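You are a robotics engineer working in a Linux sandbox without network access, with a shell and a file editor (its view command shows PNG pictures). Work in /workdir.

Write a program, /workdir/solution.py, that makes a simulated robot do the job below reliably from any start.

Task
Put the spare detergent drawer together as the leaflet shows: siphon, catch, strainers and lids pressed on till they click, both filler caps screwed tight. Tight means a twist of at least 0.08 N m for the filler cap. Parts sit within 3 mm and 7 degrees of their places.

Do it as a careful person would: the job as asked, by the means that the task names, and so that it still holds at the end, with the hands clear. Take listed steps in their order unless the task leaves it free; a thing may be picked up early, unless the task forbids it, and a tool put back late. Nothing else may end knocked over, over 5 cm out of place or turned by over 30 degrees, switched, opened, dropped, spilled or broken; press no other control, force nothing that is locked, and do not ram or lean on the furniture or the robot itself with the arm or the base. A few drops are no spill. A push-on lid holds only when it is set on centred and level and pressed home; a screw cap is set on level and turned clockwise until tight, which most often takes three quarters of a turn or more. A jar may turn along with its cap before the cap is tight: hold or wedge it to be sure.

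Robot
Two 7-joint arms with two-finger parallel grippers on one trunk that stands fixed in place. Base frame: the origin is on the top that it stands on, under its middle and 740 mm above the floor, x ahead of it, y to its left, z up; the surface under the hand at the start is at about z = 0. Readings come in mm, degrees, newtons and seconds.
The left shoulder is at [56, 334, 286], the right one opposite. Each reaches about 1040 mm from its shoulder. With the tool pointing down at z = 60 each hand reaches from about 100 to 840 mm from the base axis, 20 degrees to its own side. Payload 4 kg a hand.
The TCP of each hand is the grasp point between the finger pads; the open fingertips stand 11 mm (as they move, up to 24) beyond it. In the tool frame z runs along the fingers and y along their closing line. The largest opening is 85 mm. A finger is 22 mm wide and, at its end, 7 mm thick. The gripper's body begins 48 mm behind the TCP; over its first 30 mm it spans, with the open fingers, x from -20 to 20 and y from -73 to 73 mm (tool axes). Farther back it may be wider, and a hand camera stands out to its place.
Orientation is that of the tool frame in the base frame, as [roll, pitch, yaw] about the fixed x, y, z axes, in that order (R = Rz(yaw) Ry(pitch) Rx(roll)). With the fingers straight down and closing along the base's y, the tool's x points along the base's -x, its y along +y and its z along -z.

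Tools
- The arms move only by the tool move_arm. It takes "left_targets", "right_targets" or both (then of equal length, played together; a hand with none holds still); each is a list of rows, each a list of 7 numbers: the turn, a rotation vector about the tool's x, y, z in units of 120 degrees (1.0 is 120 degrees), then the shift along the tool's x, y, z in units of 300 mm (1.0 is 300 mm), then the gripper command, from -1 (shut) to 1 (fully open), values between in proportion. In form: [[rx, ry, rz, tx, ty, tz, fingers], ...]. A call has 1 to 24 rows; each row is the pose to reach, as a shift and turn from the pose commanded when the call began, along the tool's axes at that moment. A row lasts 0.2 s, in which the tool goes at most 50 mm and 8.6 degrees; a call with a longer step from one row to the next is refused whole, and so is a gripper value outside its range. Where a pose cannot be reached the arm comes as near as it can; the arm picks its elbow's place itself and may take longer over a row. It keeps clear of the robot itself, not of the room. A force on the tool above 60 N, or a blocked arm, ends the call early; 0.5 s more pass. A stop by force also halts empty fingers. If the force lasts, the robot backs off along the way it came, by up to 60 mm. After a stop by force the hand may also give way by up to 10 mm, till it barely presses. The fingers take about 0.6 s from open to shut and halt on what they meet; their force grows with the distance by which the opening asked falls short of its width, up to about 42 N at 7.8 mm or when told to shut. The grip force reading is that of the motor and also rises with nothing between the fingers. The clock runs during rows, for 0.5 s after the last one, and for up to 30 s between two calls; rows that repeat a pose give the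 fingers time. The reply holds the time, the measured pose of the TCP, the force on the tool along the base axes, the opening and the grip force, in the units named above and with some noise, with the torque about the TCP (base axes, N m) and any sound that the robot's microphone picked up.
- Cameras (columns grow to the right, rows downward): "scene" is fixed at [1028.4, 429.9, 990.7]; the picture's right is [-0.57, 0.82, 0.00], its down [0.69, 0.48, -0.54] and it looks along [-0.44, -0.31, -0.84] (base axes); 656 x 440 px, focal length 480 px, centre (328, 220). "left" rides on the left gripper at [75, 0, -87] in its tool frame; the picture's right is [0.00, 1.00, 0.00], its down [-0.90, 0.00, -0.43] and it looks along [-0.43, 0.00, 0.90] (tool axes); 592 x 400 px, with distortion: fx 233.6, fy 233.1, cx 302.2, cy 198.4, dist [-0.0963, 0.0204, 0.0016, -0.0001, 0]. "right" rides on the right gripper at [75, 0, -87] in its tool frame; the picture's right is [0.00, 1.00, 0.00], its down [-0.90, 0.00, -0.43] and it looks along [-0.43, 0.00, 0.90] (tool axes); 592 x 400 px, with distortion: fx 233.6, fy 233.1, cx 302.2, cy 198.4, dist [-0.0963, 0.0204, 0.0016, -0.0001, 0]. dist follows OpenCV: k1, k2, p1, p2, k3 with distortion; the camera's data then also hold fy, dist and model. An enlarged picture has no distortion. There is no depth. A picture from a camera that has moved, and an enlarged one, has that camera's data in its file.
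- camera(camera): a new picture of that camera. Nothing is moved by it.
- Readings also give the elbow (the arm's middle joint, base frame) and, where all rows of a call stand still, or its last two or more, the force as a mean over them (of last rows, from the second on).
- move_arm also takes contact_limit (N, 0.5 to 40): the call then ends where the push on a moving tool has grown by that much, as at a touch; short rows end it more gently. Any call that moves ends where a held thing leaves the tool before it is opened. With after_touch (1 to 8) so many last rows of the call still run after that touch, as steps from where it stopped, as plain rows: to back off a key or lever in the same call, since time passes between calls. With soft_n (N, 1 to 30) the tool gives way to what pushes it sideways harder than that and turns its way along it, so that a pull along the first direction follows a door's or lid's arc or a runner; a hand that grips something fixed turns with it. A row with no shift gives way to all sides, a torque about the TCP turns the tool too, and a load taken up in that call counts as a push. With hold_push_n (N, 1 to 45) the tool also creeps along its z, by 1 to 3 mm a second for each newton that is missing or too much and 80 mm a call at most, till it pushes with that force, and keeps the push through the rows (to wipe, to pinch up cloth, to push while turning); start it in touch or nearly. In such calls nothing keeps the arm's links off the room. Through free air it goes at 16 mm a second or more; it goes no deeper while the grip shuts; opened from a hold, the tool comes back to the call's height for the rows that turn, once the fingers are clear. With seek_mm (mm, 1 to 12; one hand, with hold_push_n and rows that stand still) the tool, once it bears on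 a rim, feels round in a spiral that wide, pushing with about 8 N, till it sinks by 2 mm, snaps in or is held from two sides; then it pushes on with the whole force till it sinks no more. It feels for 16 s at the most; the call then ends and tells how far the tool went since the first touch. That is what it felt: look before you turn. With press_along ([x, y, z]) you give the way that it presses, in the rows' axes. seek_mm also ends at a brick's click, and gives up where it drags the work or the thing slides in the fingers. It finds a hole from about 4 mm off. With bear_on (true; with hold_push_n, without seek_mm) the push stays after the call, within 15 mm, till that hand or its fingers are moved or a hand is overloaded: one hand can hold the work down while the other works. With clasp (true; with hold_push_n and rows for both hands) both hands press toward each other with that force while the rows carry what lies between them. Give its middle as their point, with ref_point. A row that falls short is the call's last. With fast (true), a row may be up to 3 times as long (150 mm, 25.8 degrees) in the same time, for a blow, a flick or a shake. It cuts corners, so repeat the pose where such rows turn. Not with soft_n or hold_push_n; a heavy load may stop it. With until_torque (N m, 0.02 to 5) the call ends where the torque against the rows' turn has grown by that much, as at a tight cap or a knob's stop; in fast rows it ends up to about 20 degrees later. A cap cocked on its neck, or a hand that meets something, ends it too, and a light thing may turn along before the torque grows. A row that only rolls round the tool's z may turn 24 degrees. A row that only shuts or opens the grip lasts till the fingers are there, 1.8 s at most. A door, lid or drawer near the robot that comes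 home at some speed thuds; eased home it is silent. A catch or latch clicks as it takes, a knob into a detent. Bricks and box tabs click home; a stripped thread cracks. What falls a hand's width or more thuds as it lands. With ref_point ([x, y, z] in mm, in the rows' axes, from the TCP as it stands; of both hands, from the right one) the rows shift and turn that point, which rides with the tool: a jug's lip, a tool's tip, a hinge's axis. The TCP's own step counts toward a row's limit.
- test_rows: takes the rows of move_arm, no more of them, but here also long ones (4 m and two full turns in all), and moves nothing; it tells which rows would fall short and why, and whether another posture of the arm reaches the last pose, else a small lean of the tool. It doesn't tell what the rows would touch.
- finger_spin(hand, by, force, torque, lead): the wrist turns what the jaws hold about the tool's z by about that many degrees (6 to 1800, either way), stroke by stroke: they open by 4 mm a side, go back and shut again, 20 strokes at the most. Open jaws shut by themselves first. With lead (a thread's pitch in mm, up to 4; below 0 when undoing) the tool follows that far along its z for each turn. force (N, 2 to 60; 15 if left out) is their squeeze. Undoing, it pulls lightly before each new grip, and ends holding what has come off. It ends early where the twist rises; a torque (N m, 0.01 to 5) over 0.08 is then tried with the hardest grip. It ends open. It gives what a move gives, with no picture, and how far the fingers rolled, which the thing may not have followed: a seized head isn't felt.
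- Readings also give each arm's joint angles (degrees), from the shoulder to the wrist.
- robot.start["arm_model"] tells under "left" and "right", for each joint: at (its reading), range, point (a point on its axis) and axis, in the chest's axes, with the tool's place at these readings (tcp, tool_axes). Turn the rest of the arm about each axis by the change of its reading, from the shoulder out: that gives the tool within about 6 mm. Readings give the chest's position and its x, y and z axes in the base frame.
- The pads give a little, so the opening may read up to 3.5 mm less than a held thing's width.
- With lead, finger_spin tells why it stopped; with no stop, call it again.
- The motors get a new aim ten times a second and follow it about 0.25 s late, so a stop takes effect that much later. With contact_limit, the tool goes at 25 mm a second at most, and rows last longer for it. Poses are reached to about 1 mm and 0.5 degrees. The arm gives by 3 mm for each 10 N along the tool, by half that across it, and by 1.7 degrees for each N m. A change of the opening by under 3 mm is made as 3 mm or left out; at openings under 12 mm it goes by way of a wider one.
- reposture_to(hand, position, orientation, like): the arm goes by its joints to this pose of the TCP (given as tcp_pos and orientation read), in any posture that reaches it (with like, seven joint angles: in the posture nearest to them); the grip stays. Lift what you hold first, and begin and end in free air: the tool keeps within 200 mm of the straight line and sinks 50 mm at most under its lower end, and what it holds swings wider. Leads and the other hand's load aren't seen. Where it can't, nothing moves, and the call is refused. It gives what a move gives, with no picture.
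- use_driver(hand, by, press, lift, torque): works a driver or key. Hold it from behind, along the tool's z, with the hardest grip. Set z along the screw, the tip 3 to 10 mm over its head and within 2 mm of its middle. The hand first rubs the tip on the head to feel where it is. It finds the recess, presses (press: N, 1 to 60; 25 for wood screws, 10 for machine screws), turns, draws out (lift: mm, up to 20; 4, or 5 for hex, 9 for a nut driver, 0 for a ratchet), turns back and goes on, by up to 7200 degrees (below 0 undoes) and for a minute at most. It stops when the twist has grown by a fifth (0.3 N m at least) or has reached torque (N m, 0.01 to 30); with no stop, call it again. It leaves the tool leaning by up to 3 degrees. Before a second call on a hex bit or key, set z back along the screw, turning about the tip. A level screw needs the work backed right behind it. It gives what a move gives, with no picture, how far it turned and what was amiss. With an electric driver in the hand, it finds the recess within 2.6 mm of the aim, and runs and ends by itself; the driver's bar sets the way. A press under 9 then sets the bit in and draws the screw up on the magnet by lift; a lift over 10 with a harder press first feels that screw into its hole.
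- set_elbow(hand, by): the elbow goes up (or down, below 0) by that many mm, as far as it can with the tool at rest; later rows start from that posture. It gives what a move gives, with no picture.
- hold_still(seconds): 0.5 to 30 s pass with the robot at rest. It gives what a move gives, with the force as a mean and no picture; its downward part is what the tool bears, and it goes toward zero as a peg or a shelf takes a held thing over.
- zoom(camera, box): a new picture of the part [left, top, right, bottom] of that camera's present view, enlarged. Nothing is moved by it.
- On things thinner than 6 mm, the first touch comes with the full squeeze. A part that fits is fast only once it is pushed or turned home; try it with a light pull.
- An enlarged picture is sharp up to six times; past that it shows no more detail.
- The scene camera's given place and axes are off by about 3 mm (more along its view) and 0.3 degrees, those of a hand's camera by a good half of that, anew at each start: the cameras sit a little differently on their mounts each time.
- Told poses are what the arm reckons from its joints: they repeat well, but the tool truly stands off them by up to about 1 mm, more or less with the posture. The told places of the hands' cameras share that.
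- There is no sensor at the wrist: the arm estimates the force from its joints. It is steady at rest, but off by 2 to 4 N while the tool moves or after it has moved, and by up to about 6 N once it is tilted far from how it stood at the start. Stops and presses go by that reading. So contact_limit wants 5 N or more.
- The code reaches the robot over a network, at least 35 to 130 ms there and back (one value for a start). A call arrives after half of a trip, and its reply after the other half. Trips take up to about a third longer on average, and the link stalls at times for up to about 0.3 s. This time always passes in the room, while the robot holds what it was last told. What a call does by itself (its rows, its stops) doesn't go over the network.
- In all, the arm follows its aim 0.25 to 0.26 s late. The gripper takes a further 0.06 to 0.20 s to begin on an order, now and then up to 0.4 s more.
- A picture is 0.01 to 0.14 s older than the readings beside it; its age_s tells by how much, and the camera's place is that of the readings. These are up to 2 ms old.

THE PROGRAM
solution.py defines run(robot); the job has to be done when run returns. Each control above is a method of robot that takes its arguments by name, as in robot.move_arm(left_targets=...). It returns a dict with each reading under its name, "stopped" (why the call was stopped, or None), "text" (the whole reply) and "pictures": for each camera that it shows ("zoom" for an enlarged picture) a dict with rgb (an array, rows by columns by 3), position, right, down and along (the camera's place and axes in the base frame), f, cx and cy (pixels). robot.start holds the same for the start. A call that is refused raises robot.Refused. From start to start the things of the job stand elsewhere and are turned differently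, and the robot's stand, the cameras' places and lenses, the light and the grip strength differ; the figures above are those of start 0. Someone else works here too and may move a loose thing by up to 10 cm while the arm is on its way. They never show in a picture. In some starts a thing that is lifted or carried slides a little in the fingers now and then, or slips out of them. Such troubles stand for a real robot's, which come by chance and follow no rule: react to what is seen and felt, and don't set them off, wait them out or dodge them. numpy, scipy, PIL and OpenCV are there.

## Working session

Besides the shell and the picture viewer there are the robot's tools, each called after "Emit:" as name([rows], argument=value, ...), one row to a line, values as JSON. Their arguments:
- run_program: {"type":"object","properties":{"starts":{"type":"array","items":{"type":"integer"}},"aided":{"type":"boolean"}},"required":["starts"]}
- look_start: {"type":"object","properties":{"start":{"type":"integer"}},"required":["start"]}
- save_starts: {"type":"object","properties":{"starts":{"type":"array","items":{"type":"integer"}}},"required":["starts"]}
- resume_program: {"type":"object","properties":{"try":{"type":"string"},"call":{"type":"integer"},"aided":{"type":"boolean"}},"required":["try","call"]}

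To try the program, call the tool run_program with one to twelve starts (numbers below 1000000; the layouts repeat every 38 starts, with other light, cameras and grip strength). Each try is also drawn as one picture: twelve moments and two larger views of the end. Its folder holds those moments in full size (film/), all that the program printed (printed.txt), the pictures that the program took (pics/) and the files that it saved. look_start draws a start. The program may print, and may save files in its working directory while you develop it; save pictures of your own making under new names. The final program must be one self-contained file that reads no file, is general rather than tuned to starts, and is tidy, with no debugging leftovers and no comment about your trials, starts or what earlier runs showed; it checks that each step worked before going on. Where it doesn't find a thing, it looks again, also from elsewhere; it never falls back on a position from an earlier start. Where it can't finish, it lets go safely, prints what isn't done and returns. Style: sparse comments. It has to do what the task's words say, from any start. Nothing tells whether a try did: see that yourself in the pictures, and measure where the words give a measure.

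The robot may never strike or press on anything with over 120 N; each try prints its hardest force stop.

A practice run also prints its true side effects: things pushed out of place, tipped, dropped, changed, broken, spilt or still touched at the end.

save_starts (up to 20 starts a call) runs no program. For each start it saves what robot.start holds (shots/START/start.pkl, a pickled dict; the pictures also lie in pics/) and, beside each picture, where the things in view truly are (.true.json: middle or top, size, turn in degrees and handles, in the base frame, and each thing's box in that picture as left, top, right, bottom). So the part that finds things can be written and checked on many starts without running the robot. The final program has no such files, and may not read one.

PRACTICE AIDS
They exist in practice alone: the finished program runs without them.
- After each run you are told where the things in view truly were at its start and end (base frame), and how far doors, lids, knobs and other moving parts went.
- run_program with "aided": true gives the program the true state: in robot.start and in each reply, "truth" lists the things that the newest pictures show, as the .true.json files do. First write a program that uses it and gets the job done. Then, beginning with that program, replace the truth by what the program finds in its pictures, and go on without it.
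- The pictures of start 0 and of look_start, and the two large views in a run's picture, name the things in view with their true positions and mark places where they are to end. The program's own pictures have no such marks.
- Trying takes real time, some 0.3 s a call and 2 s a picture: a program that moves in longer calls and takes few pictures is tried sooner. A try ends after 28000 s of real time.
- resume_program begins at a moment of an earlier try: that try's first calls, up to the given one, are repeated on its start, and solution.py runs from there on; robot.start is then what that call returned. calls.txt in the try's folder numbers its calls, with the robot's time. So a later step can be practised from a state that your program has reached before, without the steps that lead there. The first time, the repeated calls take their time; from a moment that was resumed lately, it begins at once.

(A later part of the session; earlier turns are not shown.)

```bash
cd /workdir && cat src/f_plan.py src/d_arm.py
```

```text
# ---------------------------------------------------------------- free space and routes

TRAVEL = 98.0  # height that clears every part
SWIVELS = np.array([-50.0, -30, -15, 0, 15, 30, 50])


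def lowest(boxes):
    return -boxes.beyond(-Z[None])[:, 0]


class Room:
    """What is known to stand in the way."""

    def __init__(self, hands, leaflet, things):
        self.hands, self.leaflet, self.things = hands, leaflet, things
        self.clutter, self.table = [], [hand.arm.shoulder[:2] for hand in hands]
        lean = turn(Y, -13.8)
        mast = [block((-118, 68), 58, (78, 102)), block((-230, -50), 160, (720, 920)),
                Solid(block(38, 38, (0, 680)).points @ lean.T + (-12, 0, 95), axes=lean)]
        self.mast = Shape(mast + [lathe([(110, 0), (110, 80)])], step=200)
        self.fixtures = Boxes(*zip(*(solid.box for solid in mast))) + balls([(0, 0, z) for z in (10, 35, 60)], 53)
        for hand in hands:
            column = [np.r_[hand.arm.shoulder[:2], z] for z in range(10, 240, 30)]
            self.fixtures += balls(column + [hand.arm.shoulder], [50] * len(column) + [70])
        self.floor_plan = np.empty((0, 2))
        for hand in hands:
            self.widen(hand.arm.shoulder[None], 110)
            self.widen(hand.body(hand.q).poses[0, :, :3, 3], 75)

    def widen(self, points, radius):
        """Walls lie outside the convex outline of all that stands in the room."""
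        discs = (points[:, None, :2] + circle(2 * radius, 0, sides=12)[:, :2]).reshape(-1, 2)
        hull = ConvexHull(np.r_[self.floor_plan, discs])
        self.floor_plan = hull.points[hull.vertices]
        self.outward, self.extent = np.c_[hull.equations[:, :2], np.zeros(len(hull.equations))], -hull.equations[:, 2]

    def take_in(self, thing):
        """A thing that lies on the table shows that there is table, and room round it."""
        if thing is self.leaflet:
            self.widen(apply(thing.T, thing.shape.corners), 1)
        else:
            self.widen(thing.middle[None], 90 if thing.last_seen is not None else 130)
            self.table.append(thing.middle[:2])

    def wall_gap(self, boxes, bold=True):
        """The gap to that outline; if bold, it lies farther out on the side from which the leaflet is read."""
        leeway = 130 * (1 - self.outward @ self.leaflet.T[:3, 1]) if bold and self.leaflet.known else 0
        return (self.extent + leeway - boxes.beyond(self.outward)).min(1)

    def tall(self):
        return self.fixtures + self.leaflet.shape.boxes.at(self.leaflet.T, 6) if self.leaflet.known else self.fixtures

    def obstacles(self, *without, clutter=True):
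        standing = [t for t in self.things if t.known and t not in without and t.base not in self.hands]
        return sum([t.shape.boxes.at(t.T) for t in standing] + self.clutter * clutter, self.tall())

    def screens(self, without=()):
        """The shapes and poses of what may hide a thing from a camera."""
        known = [t for t in self.things + [self.leaflet] if t.known and t not in without]
        return [(t.shape, t.T) for t in known] + [(self.mast, np.eye(4))]

    def gap(self, hand, q, fixed):
        body = hand.body(q)
        return np.minimum.reduce([body.gap(fixed), self.wall_gap(body) + 15, lowest(body) - 70])

    def other_arm(self, hand, margin):
        body = hand.other.body(hand.other.q)
        return Boxes(body.poses[0], body.half, body.margin + margin)

    def postures(self, hand, tools, ends=None):
        """Cost and joint angles of the best posture for each tool pose, from which its end can be reached."""
        arm, count = hand.arm, len(tools)
        swivel = np.tile(SWIVELS, count)
        cost, q = 0.012 * np.abs(swivel), None
        for T in (tools,) if ends is None else (ends, tools):
            last, q = q, arm.postures(np.repeat(T, len(SWIVELS), 0), swivel)
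            room = np.minimum(arm.room(q), np.minimum(q[:, 3], np.abs(q[:, 5])) - 6)
            cost += np.where(room < 4, np.inf, 0.004 * np.maximum(22 - room, 0) ** 2)
            cost[np.abs(q - (q if last is None else last))[:, 3:].max(1) > 60] = np.inf
            live = np.flatnonzero(np.isfinite(cost))
            if len(live):
                links = arm.links(q[live])[0]
                gap = np.minimum.reduce([links.gap(self.tall()), self.wall_gap(links), lowest(links) - 80])
                cost[live] += np.where(gap < 0, np.inf, 0.03 * np.maximum(15 - gap, 0) ** 2)
                cost[live] -= 0.03 * np.minimum(self.wall_gap(links, False), 0)
            risk = 0.012 * (30 - gripper_boxes(40).at(T).gap(self.fixtures, 30.0)) ** 2
            for missed in hand.missed:
                apart = np.linalg.norm(T[:, :3, 3] - missed[:3, 3], axis=1) / 70 + angle_between(T, missed) / 40
                risk += 8 * np.exp(-apart ** 2)
            cost += np.repeat(risk, len(SWIVELS))
        cost += 0.004 * np.abs(q - hand.q).max(1)
        best = cost.reshape(count, -1).argmin(1) + len(SWIVELS) * np.arange(count)
        return cost[best], q[best]

    def route(self, hand, goal):
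        """Postures to pass through on the way to the goal, or None: a lazy search over via points."""
        arm, fixed = hand.arm, self.obstacles() + self.other_arm(hand, 15)
        ends = np.array([hand.q, goal])
        end_gaps, end_tools = self.gap(hand, ends, fixed), arm.forward(ends)[2]
        if end_gaps[1] < -3:
            return None
        random = np.random.default_rng(0)
        raised = [arm.follow(ends, shifted(end_tools, height * Z), 6)[0] for height in (60, 150, 280)]
        between = ends[0] + random.uniform(size=(150, 1)) * (ends[1] - ends[0])
        between += random.normal(size=(150, 7)) * (20, 15, 15, 20, 20, 20, 15) - (0, 10, 0, 15, 0, 0, 0)
        vias = np.vstack(raised + [ends * (1, 0, 1, 0.8, 1, 1, 1), between])
        nodes = np.r_[ends, vias[(arm.room(vias) > 5) & (self.gap(hand, vias, fixed) > 14)][:45]]
        lengths = np.abs(nodes[:, None] - nodes).max(-1) + 20
        checked = set()

        def is_clear(a, b):
            path = nodes[a] + np.linspace(0, 1, int(lengths[a, b] / 1.5))[:, None] * (nodes[b] - nodes[a])
            away = np.linalg.norm(arm.forward(path)[2][:, None, :3, 3] - end_tools[:, :3, 3], axis=-1)
            return (self.gap(hand, path, fixed) > np.minimum(14, (end_gaps - 2 + 0.15 * away).min(1))).all()

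        while len(checked) < 200:
            before, chain = dijkstra(lengths, indices=0, return_predecessors=True)[1], [1]
            if before[1] < 0:
                break
            while chain[0]:
                chain.insert(0, before[chain[0]])
            for a, b in zip(chain, chain[1:]):
                if (a, b) not in checked:
                    checked.add((a, b))
                    if not is_clear(a, b):
                        lengths[a, b] = lengths[b, a] = 0
                        break
            else:
                return nodes[chain[1:]]
        return None

    def refuges(self, hand, avoid):
        """High postures of a hand, on its own side, that keep well away from some boxes; the nearest first."""
        random = np.random.default_rng(0)
        upright = random.uniform((-170, -20, 0, 20, 0, 50, 0), (170, 20, 0, 100, 0, 100, 0), (1500, 7))
        q = hand.q + random.uniform(size=upright.shape) ** 0.7 * (upright - hand.q) * (1, 1, 1, 1, 1, 1, 0)
        q = q[hand.arm.room(q) > 10]
        q = q[(self.gap(hand, q, self.tall()) > 14) & (lowest(hand.body(q)) > 200)]
        gap = hand.body(q).gap(avoid, 120.0)
        side = hand.arm.forward(q)[2][:, 1, 3] * np.sign(hand.arm.shoulder[1])
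        cost = np.abs(q - hand.q).max(1) - 1.2 * gap + 6 * np.maximum(25 - gap, 0) + 0.5 * np.maximum(120 - side, 0)
        return q[np.argsort(cost)]


# ---------------------------------------------------------------- choosing grasps

class Offers:
    """For each grasp of a thing at a pose: what it costs a hand, over all symmetric turns of the thing."""

    def __init__(self, room, hand, thing, T, grasps, tilt_cost=0.025, most_tilt=61):
        turns = T @ thing.kind.symmetries
        tools = turns[:, None] @ grasps.poses
        tilt = np.degrees(np.arccos(np.clip(-tools[..., 2, 2], -1, 1)))
        cost, rise = np.where(tilt < most_tilt, tilt_cost * tilt, np.inf), np.zeros(tilt.shape)
        obstacles, slack = room.obstacles(thing), 0 if grasps is thing.kind.grasps else 2.5
        foot = lowest(thing.shape.boxes.at(turns)).max()
        for width in np.unique(grasps.widths):
            live = np.nonzero(np.isfinite(cost) & (grasps.widths == width))
            if len(live[0]):
                gripper = gripper_boxes(width).at(tools[live])
                low = lowest(gripper)
                gap = np.minimum(gripper.gap(obstacles), room.wall_gap(gripper) + 4 * slack)
                cost[live] += np.where(np.minimum(gap, low - 0.2) < -slack, np.inf, 1.5 * np.exp(-gap.clip(-3) / 2.5))
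                rise[live] = TRAVEL - np.minimum(low, foot)
        live, self.q = np.nonzero(np.isfinite(cost)), np.zeros(cost.shape + (7,))
        if len(live[0]):
            extra, self.q[live] = room.postures(hand, shifted(tools[live], rise[live][:, None] * Z), tools[live])
            cost[live] += extra
        best = cost.argmin(0), np.arange(len(grasps.poses))
        self.hand, self.grasps, self.cost = hand, grasps, cost[best]
        self.turn, self.rise, self.q = thing.kind.symmetries[best[0]], rise[best], self.q[best]


class Leg:
    """The next stretch of a part's way: which hand and grasp, and where it goes from there."""

    def __init__(self, cost, take, index, give=None, target=None, meeting=None):
        self.cost, self.take, self.index, self.give = cost, take, index, give
        self.target, self.meeting = target, meeting


class Planner:
    """Finds a way to a part's seat: straight, by way of the other hand, or by way of the table."""

    HANDOVER, RELAY, DEAD_END = 7.0, 12.0, 100.0

    def __init__(self, room, part, failures=0):
        self.room, self.part = room, part
        self.whims = np.random.default_rng(failures).uniform(0, min(failures, 4) * 1.5, len(part.kind.grasps.costs))
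        self.seats = {hand: self.at_seat(hand, part.kind.grasps) for hand in room.hands}

    def can_seat(self):
        return any(np.isfinite(seat.cost).any() for seat in self.seats.values())

    def at_seat(self, hand, grasps):
        return Offers(self.room, hand, self.part, self.part.home, grasps, 0.08, 10 if self.part.joint == 'screw' else 55)

    def at_rest(self, T):
        offers = [Offers(self.room, hand, self.part, T, self.part.kind.grasps) for hand in self.room.hands]
        for offer in offers:
            offer.cost = offer.cost + offer.grasps.costs + self.whims
        return offers

    def in_hand(self, hand):
        """The grasp that a hand truly has, as an offer."""
        grasps = Grasps([(inverse(self.part.local), int(round(hand.opening)), 0.0)])
        return [types.SimpleNamespace(hand=hand, grasps=grasps, cost=np.zeros(1))]

    def next_leg(self, by_table=False):
        part = self.part
        takes = self.in_hand(part.base) if part.base in self.room.hands else self.at_rest(part.T)
        if not any(np.isfinite(take.cost).any() for take in takes):
            raise Trouble(f'neither hand can take the {part.name} where it lies')
        best = self.onward(takes, True)
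        least = min(take.cost.min() for take in takes)
        if by_table:
            best = min(filter(None, self.relays(takes, True)), key=lambda leg: leg.cost, default=best)
        elif best is None or best.cost > least + self.RELAY + 8:
            best = min(filter(None, [best, *self.relays(takes)]), key=lambda leg: leg.cost, default=None)
        if best is None or best.cost > self.DEAD_END:
            best = min(filter(None, [best, *self.relays(takes, True)]), key=lambda leg: leg.cost, default=None)
        if best is None:
            raise Trouble(f'there is no way to bring the {part.name} to its place')
        return best

    def onward(self, takes, with_meeting):
        """The best leg that goes straight to the seat or into the other hand."""
        legs = []
        for take in takes:
            own = take.grasps is not self.part.kind.grasps
            give = self.at_seat(take.hand, take.grasps) if own else self.seats[take.hand]
            cost = take.cost + give.cost + 0.5 * take.grasps.costs
            legs.append(Leg(cost.min(), take, cost.argmin(), give))
        best = min(legs, key=lambda leg: leg.cost)
        pairs = sorted((pair for take in takes for pair in self.pairs(take)), key=lambda pair: pair[0])
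        for cost, take, index, grasp, width in pairs[:10]:
            if cost >= best.cost:
                break
            meeting = self.meeting(take, index, grasp, width) if with_meeting else True
            if meeting:
                return Leg(cost, take, index, meeting=meeting)
        return best if np.isfinite(best.cost) else None

    def pairs(self, take):
        """Grasps for the two hands that leave each other room."""
        seat, turns = self.seats[take.hand.other], self.part.kind.symmetries
        turns = turns[::max(1, len(turns) // 4)]
        second = seat.cost + 1.5 * seat.grasps.costs + self.whims
        for j in np.argsort(second)[:8]:
            for i in np.argsort(take.cost)[:24]:
                if np.isfinite(take.cost[i] + second[j]):
                    grasps, width = turns @ seat.grasps.poses[j], seat.grasps.widths[j]
                    fixed = gripper_boxes(take.grasps.widths[i]).at(take.grasps.poses[i])
                    gap = gripper_boxes(width).at(grasps).gap(fixed)
                    for k in np.flatnonzero(gap > 1.5):
                        cost = self.HANDOVER + take.cost[i] + second[j] + 3 * np.exp(-gap[k] / 4)
                        yield cost, take, i, grasps[k], width

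    def meeting(self, take, index, grasp, width):
        """Postures in which the second hand can come to its grasp on the part that the first one holds."""
        room, first, second = self.room, take.hand, take.hand.other
        own = take.grasps.poses[index]
        turns = Rotation.random(2500, random_state=0).as_matrix()
        turns = turns[((turns @ own[:3, 2])[:, 2] < -0.1) & ((turns @ grasp[:3, 2])[:, 2] < -0.1)]
        if not len(turns):
            return None
        held = np.tile(np.eye(4), (len(turns), 1, 1))
        held[:, :3, :3] = turns
        held[:, :3, 3] = np.random.default_rng(0).uniform((170, -180, 150), (460, 180, 300), (len(turns), 3))
        giving, taking = held @ own, held @ grasp
        cost_a, qa = room.postures(first, giving, giving @ pose(p=-70 * Z))
        cost_b, qb = room.postures(second, taking @ pose(p=-70 * Z), taking)
        cost, obstacles = cost_a + cost_b + 0.01 * held[:, 2, 3], room.obstacles(self.part)
        for k in np.argsort(cost)[:60]:
            a = gripper_boxes(take.grasps.widths[index]).at(giving[k]) + self.part.shape.boxes.at(held[k])
            b = gripper_boxes(width).at(taking[k])
            links_a, links_b = first.arm.links(qa[k])[0], second.arm.links(qb[k])[0]
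            apart = min(links_b.gap(Boxes(links_a.poses[0], links_a.half, links_a.margin) + a), links_a.gap(b))
            if np.isfinite(cost[k]) and min(apart, (a + b).gap(obstacles), lowest(a + b) - 85, room.wall_gap(a + b)) > 15:
                return types.SimpleNamespace(giving=giving[k], first=qa[k], second=qb[k], grasp=grasp, width=width)
        return None

    def relays(self, takes, any_way=False):
        """Legs that set the part down on a free spot from which it is easier to go on."""
        room, part = self.room, self.part
        footprint = Delaunay(np.array(room.table))
        spots = np.array(list(itertools.product(range(120, 640, 20), range(-440, 441, 20), [0])), float)
        spots = spots[footprint.find_simplex(spots[:, :2]) >= 0]
        space = balls(spots[:, None] + 20 * Z, 0).gap(room.obstacles(part), 150.0) - part.shape.reach
        far = np.max([np.linalg.norm(spots - hand.arm.shoulder * (1, 1, 0), axis=1) for hand in room.hands], 0)
        worth = np.where(space > -0.5 * part.shape.reach, np.minimum(space, 70) - 0.4 * np.maximum(far - 480, 0), -np.inf)
        lying = min(part.kind.rests, key=lambda rest: np.abs(rest[2, :3] @ part.kind.symmetries[:, :3, :3]
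                                                             - part.T[2, :3]).sum(1).min())
        for _ in range(3):
            spot = spots[worth.argmax()]
            worth[np.linalg.norm(spots - spot, axis=1) < 110] = -np.inf
            for rest in (lying, *(r for r in part.kind.rests if r is not lying and (r[2, 2] > 0.99 or any_way))):
                for yaw in range(0, 360 // part.kind.turns if rest[2, 2] > 0.99 else 360, 60):
                    T = pose(turn(Z, yaw), spot) @ rest
                    if part.shape.boxes.at(T).gap(room.obstacles(part))[0] > 12:
                        yield self.relay(takes, T)

    def relay(self, takes, T):
        legs = []
        for take in takes:
            give = Offers(self.room, take.hand, self.part, T, take.grasps)
            cost = take.cost + give.cost + self.RELAY
            legs.append(Leg(cost.min(), take, cost.argmin(), give, T))
        leg = min(legs, key=lambda leg: leg.cost)
        if not np.isfinite(leg.cost):
            return None
        rest = self.onward(self.at_rest(T), False)
        leg.cost += rest.cost if rest else self.DEAD_END
        return leg


# ---------------------------------------------------------------- arm kinematics

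def spin(axis, radians):
    return Rotation.from_rotvec(np.asarray(radians)[..., None] * axis).as_matrix()


def wrap(degrees):
    return (degrees + 180) % 360 - 180


class Arm:
    """Batch kinematics of one arm, from the model that the robot gives."""

    def __init__(self, model, chest):
        points, axes = apply(chest, model['point']), unit(np.array(model['axis']) @ chest[:3, :3].T)
        tool = chest @ pose(Rotation.from_matrix(np.array(model['tool_axes']).T).as_matrix(), model['tcp'])
        for j, reading in enumerate(model['at']):
            undo = twisted(np.eye(4), np.r_[0, 0, 0, -np.radians(reading) * axes[j]], points[j])
            points[j + 1:], axes[j + 1:] = apply(undo, points[j + 1:]), axes[j + 1:] @ undo[:3, :3].T
            tool = undo @ tool
        self.points, self.axes, self.tool = points, axes, tool
        self.limits = np.array(model['range'], float)
        self.shoulder = np.r_[points[0, :2], points[1, 2]]
        self.upper, self.fore, self.hand = np.diff([points[1, 2], points[3, 2], points[5, 2], tool[2, 3]])
        self.sense = np.sign(axes.sum(1))

    def forward(self, q):
        """Joint points, joint axes and tool poses for rows of joint angles."""
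        q = np.radians(np.atleast_2d(q))
        R, p = np.tile(np.eye(3), (len(q), 1, 1)), np.zeros((len(q), 3))
        points, axes = [], []
        for j in range(7):
            points.append(R @ self.points[j] + p)
            axes.append(R @ self.axes[j])
            R = R @ spin(self.axes[j], q[:, j])
            p = points[-1] - R @ self.points[j]
        T = np.tile(np.eye(4), (len(q), 1, 1))
        T[:, :3, :3], T[:, :3, 3] = R @ self.tool[:3, :3], R @ self.tool[:3, 3] + p
        return np.stack(points, 1), np.stack(axes, 1), T

    def follow(self, q, T, rounds=4):
        """Joint angles near q that reach the poses T, and whether they do."""
        q = np.array(np.atleast_2d(q), float)
        for k in range(rounds + 1):
            points, axes, now = self.forward(q)
            swing = Rotation.from_matrix(T[..., :3, :3] @ np.swapaxes(now[:, :3, :3], 1, 2)).as_rotvec()
            error = np.c_[(T[..., :3, 3] - now[:, :3, 3]) / 400, swing]
            if k < rounds:
                J = np.concatenate([np.cross(axes, now[:, None, :3, 3] - points) / 400, axes], 2)
                pull = np.linalg.solve(np.swapaxes(J, 1, 2) @ J + 1e-4 * np.eye(6), error[..., None])
                q += np.clip(np.degrees((J @ pull)[..., 0]), -20, 20)
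        return q, np.abs(error).max(1) < 0.003

    def postures(self, T, swivel):
        """Elbow-up joint angles for tool poses, the elbow swung aside by swivel degrees."""
        reach = T[:, :3, 3] - self.hand * T[:, :3, 2] - self.shoulder
        d = np.clip(np.linalg.norm(reach, axis=1), self.upper - self.fore + 1, self.upper + self.fore - 1)
        u = unit(reach)
        up = unit(Z - u * u[:, 2:])
        swivel = np.radians(swivel)[:, None]
        side = np.cos(swivel) * up + np.sin(swivel) * np.cross(u, up)
        lift = np.arccos((self.upper ** 2 + d * d - self.fore ** 2) / (2 * self.upper * d))[:, None]
        bend = np.arccos((d * d - self.upper ** 2 - self.fore ** 2) / (2 * self.upper * self.fore))
        z, x = np.cos(lift) * u + np.sin(lift) * side, np.sin(lift) * u - np.cos(lift) * side
        upper = np.stack([x, np.cross(z, x), z], 2)
        wrist = np.swapaxes(upper @ spin(Y, bend), 1, 2) @ T[:, :3, :3] @ self.tool[:3, :3].T

        def euler(R):
            return np.c_[np.arctan2(R[:, 1, 2], R[:, 0, 2]), np.arccos(np.clip(R[:, 2, 2], -1, 1)),
                         np.arctan2(R[:, 2, 1], -R[:, 2, 0])]

        return wrap(np.degrees(np.c_[euler(upper), bend, euler(wrist)]) * self.sense)

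    def links(self, q):
        """Balls round the arm's links, and the tool poses."""
        points, _, T = self.forward(q)
        shoulder, elbow, wrist = points[:, 1], points[:, 3], points[:, 5]
        centres = ([shoulder + t * (elbow - shoulder) for t in np.linspace(0.35, 1, 6)]
                   + [elbow + t * (wrist - elbow) for t in np.linspace(1 / 6, 1, 6)]
                   + [wrist + d * T[:, :3, 2] for d in (45, 90)])
        return balls(np.stack(centres, 1), [62] * 6 + [54] * 6 + [48] * 2), T

    def room(self, q):
        """Degrees left to the nearest joint limit."""
        return np.minimum(q - self.limits[:, 0], self.limits[:, 1] - q).min(-1)
```

```bash
cd /workdir && ls runs | grep 036 ; cat lg; cat tr; cat dev/spy.py; cat dev/off.py
```

```text
036_start115
036_start116
036_start117
036_start118
036_start123
036_start125
036_start128
036_start133
036_start142
036_start144
036_start147
036_start148
#!/bin/bash
# compact log
cat runs/$1*/log.txt | sed 's/  */ /g; s/-0\. /0 /g; s/-0\.\]/0]/g; s/\. / /g; s/\.\]/]/g; s/check_//; s/ of th / /' | cut -c1-${2:-170}
#!/bin/bash
# steps and troubles only
./lg $1 ${2:-150} | grep -v " fit[0-9]\| scan \|cont=\|hold=\|'heard': 'snap'\| press \|finger_spin {\|is_tight\| screw " | sed 's/ of the / /; s/the //g; s/TROUBLE/!!/' | cut -c1-${2:-150}
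import time,pickle,os,traceback,sys,base64
np.set_printoptions(precision=1,suppress=True,linewidth=200)
_LOG=open('log.txt','w'); _N=[0]; _T=[0.]; _TRUTH={}; _CALLS=[0]; _VERB=[0]
def log(*a): print(f'{_T[0]:6.1f}',*a,file=_LOG,flush=True)
def _draw(view,items,others=()):
    im=(255*(np.clip(view.rgb,0,255)/255)**.7).astype(np.uint8)[:,:,::-1].copy()
    for shape,T in items:
        at,al,out,ln,rim=shape.edges_from(apply(inverse(T),view.eye)); at=apply(T,at)
        if not len(at): continue
        s=view.sees(at,others); px=view.project(at[s])[0]
        for (u,v),r in zip(px,rim[s]): cv2.circle(im,(int(u*16),int(v*16)),12,(0,0,255) if r else (0,255,255),-1,cv2.LINE_AA,4)
    return im
_fit=fit
def fit(shape,start,views,prior,tint=None,others=(),*a,**k):
    F=_fit(shape,start,views,prior,tint,others,*a,**k)
    fr=sys._getframe(1); th=fr.f_locals.get('thing'); up=fr.f_back if fr.f_code.co_name=='measure' else fr
    while up.f_code.co_name.startswith('<'): up=up.f_back
    who=up.f_code.co_name
    if who in _QUIET: return F
    _N[0]+=1; d=apply(F.T,shape.middle)-apply(start,shape.middle)
    log(f'   fit{_N[0]} {who} {th.name[:14] if th else ""} s={F.score:.2f} n={F.seen:.2f} d={d} r={Rotation.from_matrix(F.T[:3,:3]@start[:3,:3].T).as_rotvec(degrees=True)}'.replace('  ',' ').replace('[ ','['))
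    cv2.imwrite(f'fit{_N[0]:03d}.jpg',np.hstack([_draw(v,[(shape,F.T)],others)[:399] for v in views[:2]]))
    return F
_QUIET=("identify","calibrate")
_ident=Sight.identify
def identify(self,thing,views,start,*a,**k):
    F=_ident(self,thing,views,start,*a,**k)
    if sys._getframe(1).f_code.co_name=='take':
        _N[0]+=1; log(f'   fit{_N[0]} low s={F.score:.2f} w={F.worth:.2f} d={apply(F.T,thing.shape.middle)-thing.middle}'); cv2.imwrite(f'fit{_N[0]:03d}.jpg',_draw(views[0],[(thing.shape,F.T)]))
    return F
Sight.identify=identify
_scan=Sight.scan
def scan(self,hand,whole,things,*a):
    old={t:(t.T,t.trust,t.middle) for t in things if t.known}; _scan(self,hand,whole,things,*a)
    log('   scan',hand.name,*[t.name[:11]+(':LOST' if not t.known else f':{t.trust:.2f}' if t not in old else f':{t.trust-old[t][1]:+.2f} d={t.middle-old[t][2]} a={angle_between(old[t][0]@t.kind.symmetries,t.T).min():.0f}') for t in things if t.known or t in old])
Sight.scan=scan
_KEYS={'stopped','text','time','chest position','chest axes','stops so far','pictures','truth'}
class Spy:
    def __init__(self,robot): self._r=robot; self.start=robot.start; self.Refused=robot.Refused
    def __getattr__(self,name):
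        f=getattr(self._r,name)
        def g(**k):
            try: r=f(**k)
            except self.Refused as e: log('  REFUSED',name,str(e)[:200]); raise
            _CALLS[0]+=1; _T[0]=r.get('time',_T[0])
            extra={a:b for a,b in r.items() if a not in _KEYS and not a.startswith(('left','right','stopped'))}
            if name not in('zoom','camera') and (r['stopped'] and 'by as much as was asked' not in r['stopped'] or extra): log(f'  #{_CALLS[0]}',name,str(r['stopped'] or '')[:110].replace('the force on the tool changed by as much as was asked','TOUCH').split('; the comm')[0],extra or '')
            for t in r.get('truth',[]): _TRUTH.setdefault(t['name'],{})[0]=t
            return r
        return g
_init=Job.__init__
def _ji(self,robot): _init(self,Spy(robot))
Job.__init__=_ji
_call=Hand.call
def call(self,tool,aim=None,**k):
    r=_call(self,tool,aim,**k)
    opt={a:b for a,b in k.items() if a in('contact_limit','hold_push_n','seek_mm','until_torque','by','torque','soft_n')}
    if opt and (self.load or 'hold_push_n' in opt):
        log(f'  #{_CALLS[0]}',*[f'{a[:4]}={b}' for a,b in opt.items()],'off',self.load.offset if self.load else self.T[:3,3],'F',self.force,'M',r[self.name+'_moment'],'o',self.opening)
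    return r
Hand.call=call
def _all(job): return [job.leaflet]+job.things+list(job.hands)
def dump(job):
    A=_all(job)
    def enc(v):
        return ('@',A.index(v)) if isinstance(v,(Thing,Hand)) else ('B',v.poses,v.half,np.array(v.margin)) if isinstance(v,Boxes) else [enc(x) for x in v] if isinstance(v,list) else v
    skip=('seat','entry','play','kind','shape','robot','arm','lens','hands','things','parts','room','fixtures','mast')
    st=[{k:enc(v) for k,v in vars(o).items() if k not in skip} for o in A+[job.room,job]]
    s={k:v for k,v in job.robot.start.items() if k not in('pictures','truth')}
    s['pictures']={c:{k:(v.shape if k=='rgb' else v) for k,v in p.items()} for c,p in job.robot.start['pictures'].items()}
    pickle.dump((st,s,_CALLS[0]),open(f'state{_CALLS[0]:04d}.pkl','wb'))
def restore(robot,blob):
    st,s,_CALLS[0]=pickle.loads(base64.b64decode(blob))
    for p in s['pictures'].values(): p['rgb']=np.zeros(p['rgb'],np.uint8)
    robot.start=s; job=Job(robot); A=_all(job)
    def dec(v):
        if isinstance(v,tuple) and len(v) and isinstance(v[0],str): return A[v[1]] if v[0]=='@' else Boxes(*v[1:]) if v[0]=='B' else v
        return [dec(x) for x in v] if isinstance(v,list) else v
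    for o,d in zip(A+[job.room,job],st): vars(o).update({k:dec(v) for k,v in d.items() if k not in('seat','entry','play')})
    return job
def _wrap(name,save):
    f=getattr(Job,name)
    def g(self,*a,**k):
        if save: dump(self)
        log(f'#{_CALLS[0]}',name,*[x.name for x in a if hasattr(x,'name')],*[f'cost {x.cost:.0f} {x.take.hand.name}' for x in a if isinstance(x,Leg)]); return f(self,*a,**k)
    setattr(Job,name,g)
for _n in('is_tight','take','hand_over','set_down','insert','make_way','slide_drawer','withdraw','press','press_on_top','screw','search','recover','survey','inspect'):
    if hasattr(Job,_n): _wrap(_n,_n not in('make_way','is_tight','press','press_on_top','screw'))
_ti=Trouble.__init__
def _tr(self,*a): log('  TROUBLE',*a); Exception.__init__(self,*a)
Trouble.__init__=_tr
# offline restore of a saved state: job=state('runs/013_start22/state0070.pkl')
exec(open('/workdir/dev/lib.py').read())
import base64
os.makedirs('/tmp/w',exist_ok=True); os.chdir('/tmp/w'); exec(open('/workdir/dev/spy.py').read()); os.chdir('/workdir')
def dump(job): pass
def log(*a): print(*a)
class FakeRobot:
    class Refused(Exception): pass
def state(path): return restore(FakeRobot(),base64.b64encode(open(path,'rb').read()))
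import functools
@functools.cache
def picmap(r):
    calls=[int(l.split()[0]) for l in open(r+'/calls.txt') if 'zoom' in l]
    fs=sorted(glob.glob(r+'/pics/*_zoom.json'),key=lambda f:int(f.split('/')[-1].split('_')[0]))
    return dict(zip(calls[::-1],fs[::-1]))
def pic(r,n):
    f=picmap(r)[n]; d=json.load(open(f)); d['rgb']=cv2.imread(f[:-4]+'png')[:,:,::-1]; return d
```

```bash
cd /workdir && ./lg 036_start148 200 | awk '/#39[0-9] insert|#38[0-9] insert/{f=1} f' | head -60
```

```text
 452.4 #395 insert strainer of the detergent tank
 452.4 #395 make_way left
 460.8 fit99 load strainer s=0.55 n=1.00 d=[-0.1 -0.8 0 ] r=[0.4 0.2 0 ]
 460.8 fit100 load strainer s=0.55 n=1.00 d=[-0.1 -0.3 -0.9] r=[0.1 0.1 -0.1]
 460.8 fit101 drawer s=0.67 n=0.52 d=[0 -1.6 -0.4] r=[0 0 -0.2]
 460.8 fit102 drawer detergent tank s=0.59 n=0.54 d=[0.2 0 0 ] r=[0 0 0.1]
 464.5 TROUBLE the right hand did not arrive: out of reach
 464.5 #403 recover strainer of the detergent tank
 466.8 #405 insert strainer of the detergent tank
 476.9 fit103 load strainer s=0.24 n=0.87 d=[0.1 -1.4 0 ] r=[-1.7 0 0 ]
 476.9 fit104 load strainer s=0.30 n=0.97 d=[0.2 -0.5 3 ] r=[-10.7 0.1 0 ]
 476.9 fit105 load strainer s=0.30 n=0.97 d=[0.2 -0.8 2.6] r=[-10.6 0 0 ]
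 476.9 TROUBLE the strainer of the detergent tank does not sit in the fingers as it should
 476.9 #407 recover strainer of the detergent tank
 479.3 #409 set_down strainer of the detergent tank cost 16 right
 489.4 #412 cont=6 off [243.7 16.6 -12.2] F [ 0.5 2.8 -1.8] M [-0.29, 0.17, -0.01] o 17.6
 491.3 #414 take strainer of the detergent tank cost 4 right
 494.8 scan right strainer of:-0.29 d=[ -9.1 36.8 -15 ] a=90
 494.8 #425 take strainer of the detergent tank cost 17 right
 500.3 scan right strainer of:+0.45 d=[ 0.6 -0.2 0 ] a=0
 503.4 fit106 low s=0.60 w=0.35 d=[-0.4 0.4 0.2]
 508.0 fit107 load strainer s=0.59 n=0.86 d=[-0.3 0.7 -0.1] r=[0.2 0.1 -0.3]
 508.0 fit108 load strainer s=0.59 n=0.86 d=[-0.2 0.5 -0.3] r=[0.1 0.1 -0.4]
 508.0 #439 hand_over strainer of the detergent tank
 512.2 fit109 load strainer s=0.54 n=0.85 d=[0.4 0.6 0.5] r=[0.2 0.1 -0.3]
 512.2 fit110 load strainer s=0.54 n=0.86 d=[0.3 0.6 0.3] r=[0.2 0.3 -0.4]
 522.1 fit111 hand_over strainer s=0.56 n=0.90 d=[0 2 -0.9] r=[-0.2 0.1 0 ]
 523.3 fit112 hand_over strainer s=0.57 n=0.89 d=[0.2 0.6 0.1] r=[-0.2 0 0.1]
 528.5 fit113 load strainer s=0.42 n=0.85 d=[0.2 -0.3 0.4] r=[-0.6 0.2 0.1]
 528.5 fit114 load strainer s=0.42 n=0.85 d=[0.1 -0.5 0.4] r=[-0.6 0.2 0.1]
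 528.5 fit115 load strainer s=0.43 n=0.86 d=[-0.2 -1.7 0.4] r=[-0.1 0.1 0 ]
 528.5 #451 insert strainer of the detergent tank
 539.5 fit116 load strainer s=0.54 n=0.85 d=[-0.1 0.5 0.1] r=[0.8 0 0 ]
 539.5 fit117 load strainer s=0.57 n=0.86 d=[-0.1 1.3 -0.9] r=[0.3 0 0 ]
 539.5 fit118 drawer s=0.63 n=0.48 d=[0 1.6 -0.5] r=[0 0 0.2]
 539.5 fit119 drawer detergent tank s=0.56 n=0.46 d=[0 -0.9 0 ] r=[0 0 0.1]
 543.2 #459 move_arm stopped in row 1 (left hand): the force on the tool passed its limit at 61 N (the readings are from after the 
 543.2 TROUBLE the left hand did not arrive: stopped in row 1 (left hand): the force on the tool passed its limit at 61 N (the readings are from after the stop); the commanded pose is now the measured
 543.2 #459 recover strainer of the detergent tank
 545.6 #461 insert strainer of the detergent tank
 553.1 fit120 load strainer s=0.16 n=0.85 d=[0.1 -0.5 0.1] r=[0.1 0.2 0 ]
 553.1 fit121 load strainer s=0.25 n=0.98 d=[-0.3 -0.3 7.2] r=[-20.6 -0.7 0.1]
 553.1 fit122 load strainer s=0.18 n=0.98 d=[0 -1.2 -2.3] r=[-18.1 -0.2 -0.1]
 553.1 TROUBLE the strainer of the detergent tank does not sit in the fingers as it should
 553.1 #463 recover strainer of the detergent tank
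 555.5 #465 set_down strainer of the detergent tank cost 18 left
 555.5 #465 make_way right
 568.8 #469 cont=6 off [244 15.9 -12 ] F [-0.3 0.7 1.1] M [-0.1, -0.04, 0.15] o 17.3
 570.7 #471 take strainer of the detergent tank cost 5 right
 570.7 #471 make_way left
 578.6 scan right strainer of:+0.23 d=[-0.2 -2.9 0 ] a=0
 582.0 fit123 low s=0.58 w=0.20 d=[-0.3 0 0.1]
 587.0 fit124 load strainer s=0.51 n=1.00 d=[0.1 0.4 0 ] r=[-0.2 -0.1 0 ]
 587.0 fit125 load strainer s=0.51 n=1.00 d=[-0.2 0.7 0.8] r=[-0.3 -0.5 -0.2]
 587.0 #488 insert strainer of the detergent tank
 590.7 fit126 load strainer s=0.56 n=1.00 d=[0.3 0.3 0 ] r=[-0.2 0 0 ]
 590.7 fit127 load strainer s=0.55 n=1.00 d=[0.2 0.3 0 ] r=[-0.2 -0.1 -0.1]
 590.7 fit128 drawer s=0.74 n=0.40 d=[0 -1.8 -0.1] r=[-0.2 0 -0.2]
 590.7 fit129 drawer detergent tank s=0.53 n=0.48 d=[0.1 0 0 ] r=[0 0 0]
 594.6 #495 move_arm stopped in row 2 (right hand): the force on the tool passed its limit at 67 N (the readings are from after the 
```

```bash
cd /workdir && sed -n 395,404p runs/036_start148/calls.txt | cut -c1-400; python3 mont.py /tmp/m.png 2 0.8 runs/036_start148/fit099.jpg runs/036_start148/fit102.jpg runs/036_start148/fit116.jpg runs/036_start148/fit119.jpg; cat src/b_parts.py
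```

```text
395 452.4 s zoom
396 456.2 s reposture_to
397 460.8 s reposture_to
398 460.8 s zoom
399 461.0 s zoom
400 461.1 s zoom
401 462.2 s move_arm
402 463.5 s move_arm
403 464.5 s move_arm
404 465.8 s move_arm


# ---------------------------------------------------------------- the gripper and the things (mm)

def fingertip(opening):
    """How far the fingertips stand beyond the TCP."""
    return np.sqrt(57.5 ** 2 - (opening / 2 - 5.7) ** 2) - 33


def pad_spans(opening, play=0.0):
    tip = fingertip(opening)
    return [(22, (s * opening / 2, s * (opening / 2 + play + thick)), (tip - 38, tip - short))
            for s in (1, -1) for thick, short in ((7, 0), (13.5, 6.5))]


@functools.cache
def finger_shape(opening):
    """What the gripper hides from a camera."""
    tip, y = fingertip(opening), opening / 2
    outline = [(y, tip - 36), (y + 15, tip - 36), (y + 35, tip - 44), (min(y, 8), -58), (73, -70), (73, -97), (8, -97)]
    links = [Solid([(x, s * y, z) for x in (-19, 19) for y, z in outline]) for s in (1, -1)]
    return Shape([block(*span) for span in pad_spans(opening)] + links + [block(46, 70, (-100, -47))], step=20)


@functools.cache
def limb_shape(length):
    return Shape([lathe([(60, -45), (104, -15), (104, length + 15), (60, length + 45)])], step=200)


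@functools.cache
def gripper_boxes(opening, play=PLAY):
    """The room that the gripper needs while it opens from a hold, with a safety margin."""
    tip, wide = fingertip(opening), opening + 2 * play
    spans = pad_spans(opening, play) + [
        (31, wide + 30, (tip - 44, tip - 36)), (36, wide + 66, (tip - 56, tip - 43)),
        (40, min(146, wide + 90), (tip - 72, tip - 56)), (40, 146, (-97, tip - 72)), (76, 84, (-185, -78)),
        ((37, 99), 30, (-125, -81)), ((-57, -30), 36, (-119, -80)), ((33, 80), 92, (-162, -141))]
    return Boxes(*zip(*(block(*span).box for span in spans)), [0.8] * 4 + [1.5, 2, 3, 4, 3, 5, 4, 5])


def pad_shape(opening):
    """The two finger pads, to find the camera's place by."""
    tip, bend = fingertip(opening), np.radians(np.linspace(0, 90, 5))
    outline = np.r_[np.c_[6.2 + 4.7 * np.cos(bend), tip - 4.7 + 4.7 * np.sin(bend)], [[10.9, tip - 37.2]]]
    pads = [Solid([(u * x, s * (opening / 2 + y), z) for x, z in outline for u in (1, -1) for y in (0, 6.6)])
            for s in (1, -1)]
    seams = [(np.array([(10.9, s * (opening / 2 + 1.5), tip - z) for z in (4.7, 37.2)]), X) for s in (1, -1)]
    return Shape(pads, seams, 1)


def holds(shape, zone, across, up, floors, places=(0,), cost=0.0, steepest=60, spins=(0,)):
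    """Grasps that close across a zone, leaning from the up direction, the pads' lowest corner on a floor."""
    low, high = np.array([(-s / 2, s / 2) if np.isscalar(s) else s for s in zone], float).T
    side, middle, width = np.cross(up, across), (low + high) / 2, (high - low) @ np.abs(across)
    grid = np.array(list(itertools.product(*(np.arange(a, b + 0.1) if not n else [(a + b) / 2]
                                             for a, b, n in zip(low, high, across)))))
    offsets = np.array([0, -2, 2, -4, 4, -6, 6, -8, 8, -10, 10])
    for place, floor, angle, way in itertools.product(places, floors, range(-steepest, steepest + 1, 15), (1, -1)):
        ahead = turn(across, angle) @ -up
        R = np.c_[np.cross(way * across, ahead), way * across, ahead]
        tips = middle + (place + offsets[:, None]) * side + (floor + 11 * abs(ahead @ side) - middle @ up) * up
        tools = np.array([pose(R, tip - fingertip(width) * ahead) for tip in tips])
        costs = np.where(gripper_boxes(width + 2).at(tools).gap(shape.boxes) > 0, 0.04 * np.abs(offsets), np.inf)
        for k, tip in enumerate(tips):
            pad = (grid - tip) @ R
            pad = pad[(np.abs(pad[:, 0]) < 9.6) & (pad[:, 2] < -1) & (pad[:, 2] > -36)]
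            span = np.linalg.norm(np.ptp(pad, axis=0)) if len(pad) else 0
            costs[k] += 30 / span if span > 5 else np.inf
        if np.isfinite(costs.min()):
            for spin_ in spins:
                yield pose(turn(Z, spin_)) @ tools[costs.argmin()], width, cost + costs.min() + 0.02 * abs(place)


def chroma(rgb):
    logs = np.log(np.asarray(rgb, np.float32) + 6)
    return logs[..., 0] - logs[..., 1], logs[..., 2] - logs[..., 1]


def hue(angle, full, width):
    """How much pixels, balanced so that the table is grey 100, look like a colour (0 to 1)."""
    c, s = np.float32(np.cos(np.radians(angle))), np.float32(np.sin(np.radians(angle)))

    def likeness(rgb):
        a, b = chroma(rgb)
        along, aside = a * c + b * s, b * c - a * s
        return np.clip(along / full, 0, 1) * np.exp(-(aside / (0.04 + width * np.abs(along))) ** 2)
    return likeness


def pale(bright, warm):
    """Likewise for things that are brighter and warmer than the table but have no colour."""
    def likeness(rgb):
        a, b = chroma(rgb)
        level = np.log(np.asarray(rgb, np.float32).mean(-1) / 100 + 0.01)
        return np.maximum(np.minimum(bright * level + warm * (a - b), 2.5 - np.hypot(a, b) / 0.1), -0.5)
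    return likeness


blue, pink, orange, tan = hue(146, 0.45, 0.25), hue(10, 0.3, 0.3), hue(-54, 0.65, 0.3), hue(-64, 0.4, 0.2)
green, pale_green = hue(217, 0.45, 0.2), hue(236, 0.18, 0.25)
white, cream = pale(0.8, 1.5), pale(0.15, 5)


class Grasps:
    """Tool poses in a thing's frame, with their widths and costs."""

    def __init__(self, rows):
        self.poses, self.widths, self.costs = (np.array(column) for column in zip(*rows))


class Kind:
    """A sort of thing: shape, colour, symmetry about z, ways to lie (the usual one first) and grasps."""

    def __init__(self, shape, tint, turns=1, downs=(-Z,), zones=(), coloured=None):
        self.shape, self.tint, self.turns, self.coloured = shape, tint, turns, coloured or shape
        self.symmetries = np.array([pose(turn(Z, 360 * k / turns)) for k in range(turns)])
        self.rests = [pose(aligned(unit(np.array(down, float)), -Z)) for down in downs]
        for rest in self.rests:
            rest[:2, 3] = -apply(rest, shape.middle)[:2]
            rest[2, 3] = max(solid.radius - apply(rest, solid.points)[:, 2].min() for solid in shape.solids)
        self.zones = zones

    def grasps(self):
        return Grasps(row for zone in self.zones for row in holds(self.shape, *zone))


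def peg(x, y, top, tip, at=(0, 0)):
    return Solid(np.vstack([oblong(x, y, top, at), oblong(x, y, tip + 2, at), oblong(x - 2.4, y - 2.4, tip, at)]))


def tray_kind():
    solids = [block(170, 200, (0, 3.8)), block((29, 83), (44.5, 47.5), (1, 45)), block(24, (80, 99), (1, 45)),
              lathe([(10, 1), (10, 36.5), (7, 38)], (56.25, 72.25))]
    marks = [(oblong(12.8, 8.8, 45, (0, 89)), Z)]
    for s in (1, -1):
        solids += [block((85 * s, 82 * s), 200, (0, 45)), block(170, (100 * s, 97 * s), (0, 45)),
                   block((27.5 * s, 30.5 * s), 198, (1, 45)), block((46 * s, 64 * s), (-116, -99), (0, 40))]
        solids += [block((23.6 * s, 29 * s), y, (1, 43)) for y in ((-15.4, -12.6), (-7.4, -4.6))]
        marks.append((oblong(9.1, 9.1, 40, (55 * s, -108.1)), Z))
    return Kind(Shape(solids, marks), cream)


def flap_kind():
    shape = Shape([block(38, 22, (0, 4), 1), block(54, 4, (0.5, 40), 0.5), block(24, 12, (40, 64), 1.5)], step=2)
    faces, sides = (22, 12, (41, 63)), (24, 10, (41, 63))
    return Kind(shape, blue, 2, (-Z, (0, -12, 1)), [(faces, Y, Z, (44,)), (sides, X, Z, (44,), (0,), 0.3),
                                                    (sides, X, Y, (-4.5,), (0,), 0.5)])


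def catch_kind():
    shape = Shape([block(26, 18, (0, 16), 3), peg(12, 8, 1, -16)], step=1.5)
    long_way, short_way, stem = (26, 12, (3, 13)), (20, 18, (3, 13)), (12, 8, (-15, -3))
    return Kind(shape, orange, 2, (-Y, -X, Z, (0, -3, -1), (-7, 0, -3)), [
        (long_way, X, Z, (1.8,)), (short_way, Y, Z, (1.8,), (0,), 0.3),
        (long_way, X, Y, (-7.5,)), ((8, 8, (-16, 16)), Z, Y, (-7.5,), (0,), 2),
        (short_way, Y, X, (-9,)), (long_way, X, -Z, (-14,)),
        (stem, X, Y, (-7.5,), (4.5,), 0.5, 30), (stem, Y, X, (-9,), (-4.5,), 1, 0), (stem, X, -Z, (3,), (0,), 0, 0)])


def tube_kind(diameter, length, tint, bands=()):
    profile = [(diameter, 0), (diameter, length - 2), (diameter - 4, length)]
    marks = [(circle(diameter, z), None) for z in bands] + [(circle(diameter / 2 - 0.7, 0), -Z)]
    ends = Shape([lathe([profile[0], (diameter, bands[0])]), lathe([(diameter, bands[1])] + profile[1:])]) if bands else None
    line, table = (diameter, 0, (0, length - 2)), 1.5 - diameter / 2
    return Kind(Shape([lathe(profile)], marks, 1.5), tint, 24, (-Y, -Z, Z), [
        (line, X, Z, (length - 17, length - 23), (0,), 0, 30), (line, X, -Z, (-17,), (0,), 0, 30),
        (line, X, Y, (table,), (8 - length / 2, 0, length / 2 - 9)),
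        ((12, 12, (0, length)), Z, Y, (table,), (0,), 2)], ends)


def tank_kind(length, tint):
    solids = [block(48, length - 2, (0, 3)), lathe([(8, 2), (8, 15.5), (6, 16.5)])]
    for s in (1, -1):
        solids += [block((25 * s, 22 * s), length - 2, (0, 60), 1.2),
                   block(48, (s * length / 2, s * (length / 2 - 3)), (0, 60), 1.2)]
    sides, places = (50, 110, (0, 60)), (0, -length / 5, length / 5)
    return Kind(Shape(solids), tint, 2, (-Z, -X, Z), [
        (sides, X, Z, (44,), places, 0, 45), (sides, X, -Z, (-18,), places, 0, 30),
        (((22, 25), 110, (0, 60)), Z, X, (8,), places, 1, 30)])


def lid_kind(length, tint):
    plug = np.vstack([oblong(43, length - 7, 7), oblong(43, length - 7, 2), oblong(39, length - 7, 0)])
    top = np.vstack([oblong(48.4 - a, length - 1.6 - b, z) for a, b in ((0, 6), (2, 2), (6, 0)) for z in (7.3, 9.7)])
    shape = Shape([Solid(top, 0.8), Solid(plug), lathe([(24, 8), (24, 21.3), (22, 22.5)])], [(circle(18, 22.5), Z)])
    neck, plate, places = (0, 24, (11, 21)), (50, 130, (7, 10)), (0, -45, 45)
    return Kind(shape, tint, 2, (-Z, Z, (-6, 0, 7)), [
        (neck, Y, Z, (12,), (0,), 0, 45), (neck, Y, Z, (12,), (0,), 0.7, 45, (45, 90, 135)),
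        (plate, X, Z, (1.5,), places, 3), (plate, X, -Z, (-15,), places, 1, 30)])


def cap_kind():
    shape = Shape([lathe([(34, 0), (34, 12.8), (31.4, 16)])], [(circle(25.5, 0), -Z)], 2)
    line = (35, 0, (0, 14))
    return Kind(shape, white, 24, (-Z, Z, -Y), [(line, X, Z, (1.8,)), (line, X, -Z, (-14.2,)), (line, X, Y, (-9,))])


def front_kind():
    solids = [block(180, (-12, 0), (0, 74), 2), block(112, (-26, -9), (0, 12), 2)]
    for x in (55, -55):
        solids += [block((x - 8, x + 8), (-2, 14), (39, 46), 0.8), peg(8, 8, 41, 18.3, (x, 9.3))]
    edges = (120, (-10, -2), (0, 74))
    return Kind(Shape(solids), pale_green, 1, (-Z, (0, -62, 14), Y), [
        ((130, (-12, 0), (20, 72)), Y, Z, (48,), (0, -30, 30)),
        (edges, Z, Y, (-11,), (0, -28, 28), 2, 30), (edges, Z, -Y, (-4,), (0, -28, 28), 2, 30)])


def leaflet_kind():
    lean = turn(X, 63.1)
    panel = Solid(block(420, 297, 2).points @ lean.T + (0, -29.3, 133), axes=lean)
    prop = Solid([(x, y, z) for x in (-205, 205) for y, z in ((-94, 0), (96, 0), (-26, 130))], axes=lean)
    return Kind(Shape([panel, prop], step=8), cream, coloured=Shape([panel], step=8))


def block_kind():
    return Kind(Shape([block(40, 40, (0, 18))], step=2), tan, 4)


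class Thing:
    """A thing in the room. Its pose is kept relative to what bears it: a hand, another thing or the table.

    A part goes entry mm deep into its seat on its parent, and finds the way in from play mm aside.
    """

    def __init__(self, name, kind, parent=None, seat=(0, 0, 0), entry=0.0, play=(0, 0), joint='loose'):
        self.name, self.kind, self.shape = name, kind, kind.shape
        self.parent, self.seat, self.entry, self.play, self.joint = parent, pose(p=seat), entry, play, joint
        self.base = self.local = self.gripped = self.sure = self.last_seen = None
        self.fast, self.trust, self.mishaps = False, 0.0, 0

    @property
    def T(self):
        return self.local if self.base is None else self.base.T @ self.local

    @property
    def known(self):
        return self.local is not None

    @property
    def middle(self):
        return apply(self.T, self.shape.middle)

    @property
    def home(self):
        """Where the thing belongs in the finished drawer."""
        return self.T if self.parent is None else self.parent.home @ self.seat

    @property
    def offset(self):
        """Where the part's foot is, seen from its seat."""
        return (inverse(self.home) @ self.T)[:3, 3]

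    def put(self, T, base=None):
        self.base, self.local = base, T if base is None else inverse(base.T) @ T

    def forget(self):
        self.last_seen = self.middle if self.known else self.last_seen
        self.base = self.local = None
        self.fast, self.trust = False, 0.0


def the_things():
    """The leaflet, the tray, the wooden block and the parts in the leaflet's order."""
    tray, strainer, cap = Thing('tray', tray_kind()), tube_kind(18, 48, white, (8, 34)), cap_kind()
    sides = (('detergent', 192, blue, (-56.25, 0, 3.8)), ('softener', 140, pink, (56.25, -26.25, 3.8)))
    tanks = [Thing(f'{name} tank', tank_kind(length, tint), tray, seat, 41.2, (0.7, 0.7))
             for name, length, tint, seat in sides]
    lids = [Thing(f'{name} lid', lid_kind(length, tint), tank, (0, 0, 53.5), 6.5, (1.2, 0.5), 'click')
            for (name, length, tint, _), tank in zip(sides, tanks)]
    return Thing('leaflet', leaflet_kind()), tray, Thing('block', block_kind()), [
        Thing('powder flap', flap_kind(), tray, (0, -10, 3.8), 41.2, (0.5, 0.6)),
        Thing('release catch', catch_kind(), tray, (0, 89, 45), 16, (0.9, 0.8), 'click'),
        Thing('siphon cap', tube_kind(22, 60, green), tray, (56.25, 72.25, 6.2), 31.8, (1.2, 1.2), 'click'),
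        *tanks,
        *(Thing(f'strainer of the {tank.name}', strainer, tank, (0, 0, 4.4), 12.1, (1.0, 1.0), 'click') for tank in tanks),
        *lids,
        *(Thing(f'filler cap of the {lid.name}', cap, lid, (0, 0, 12.6), 9.9, (0.9, 0.9), 'screw') for lid in lids),
        Thing('drawer front', front_kind(), tray, (0, -117.4, 1), 20.7, (1.0, 0.8))]
```

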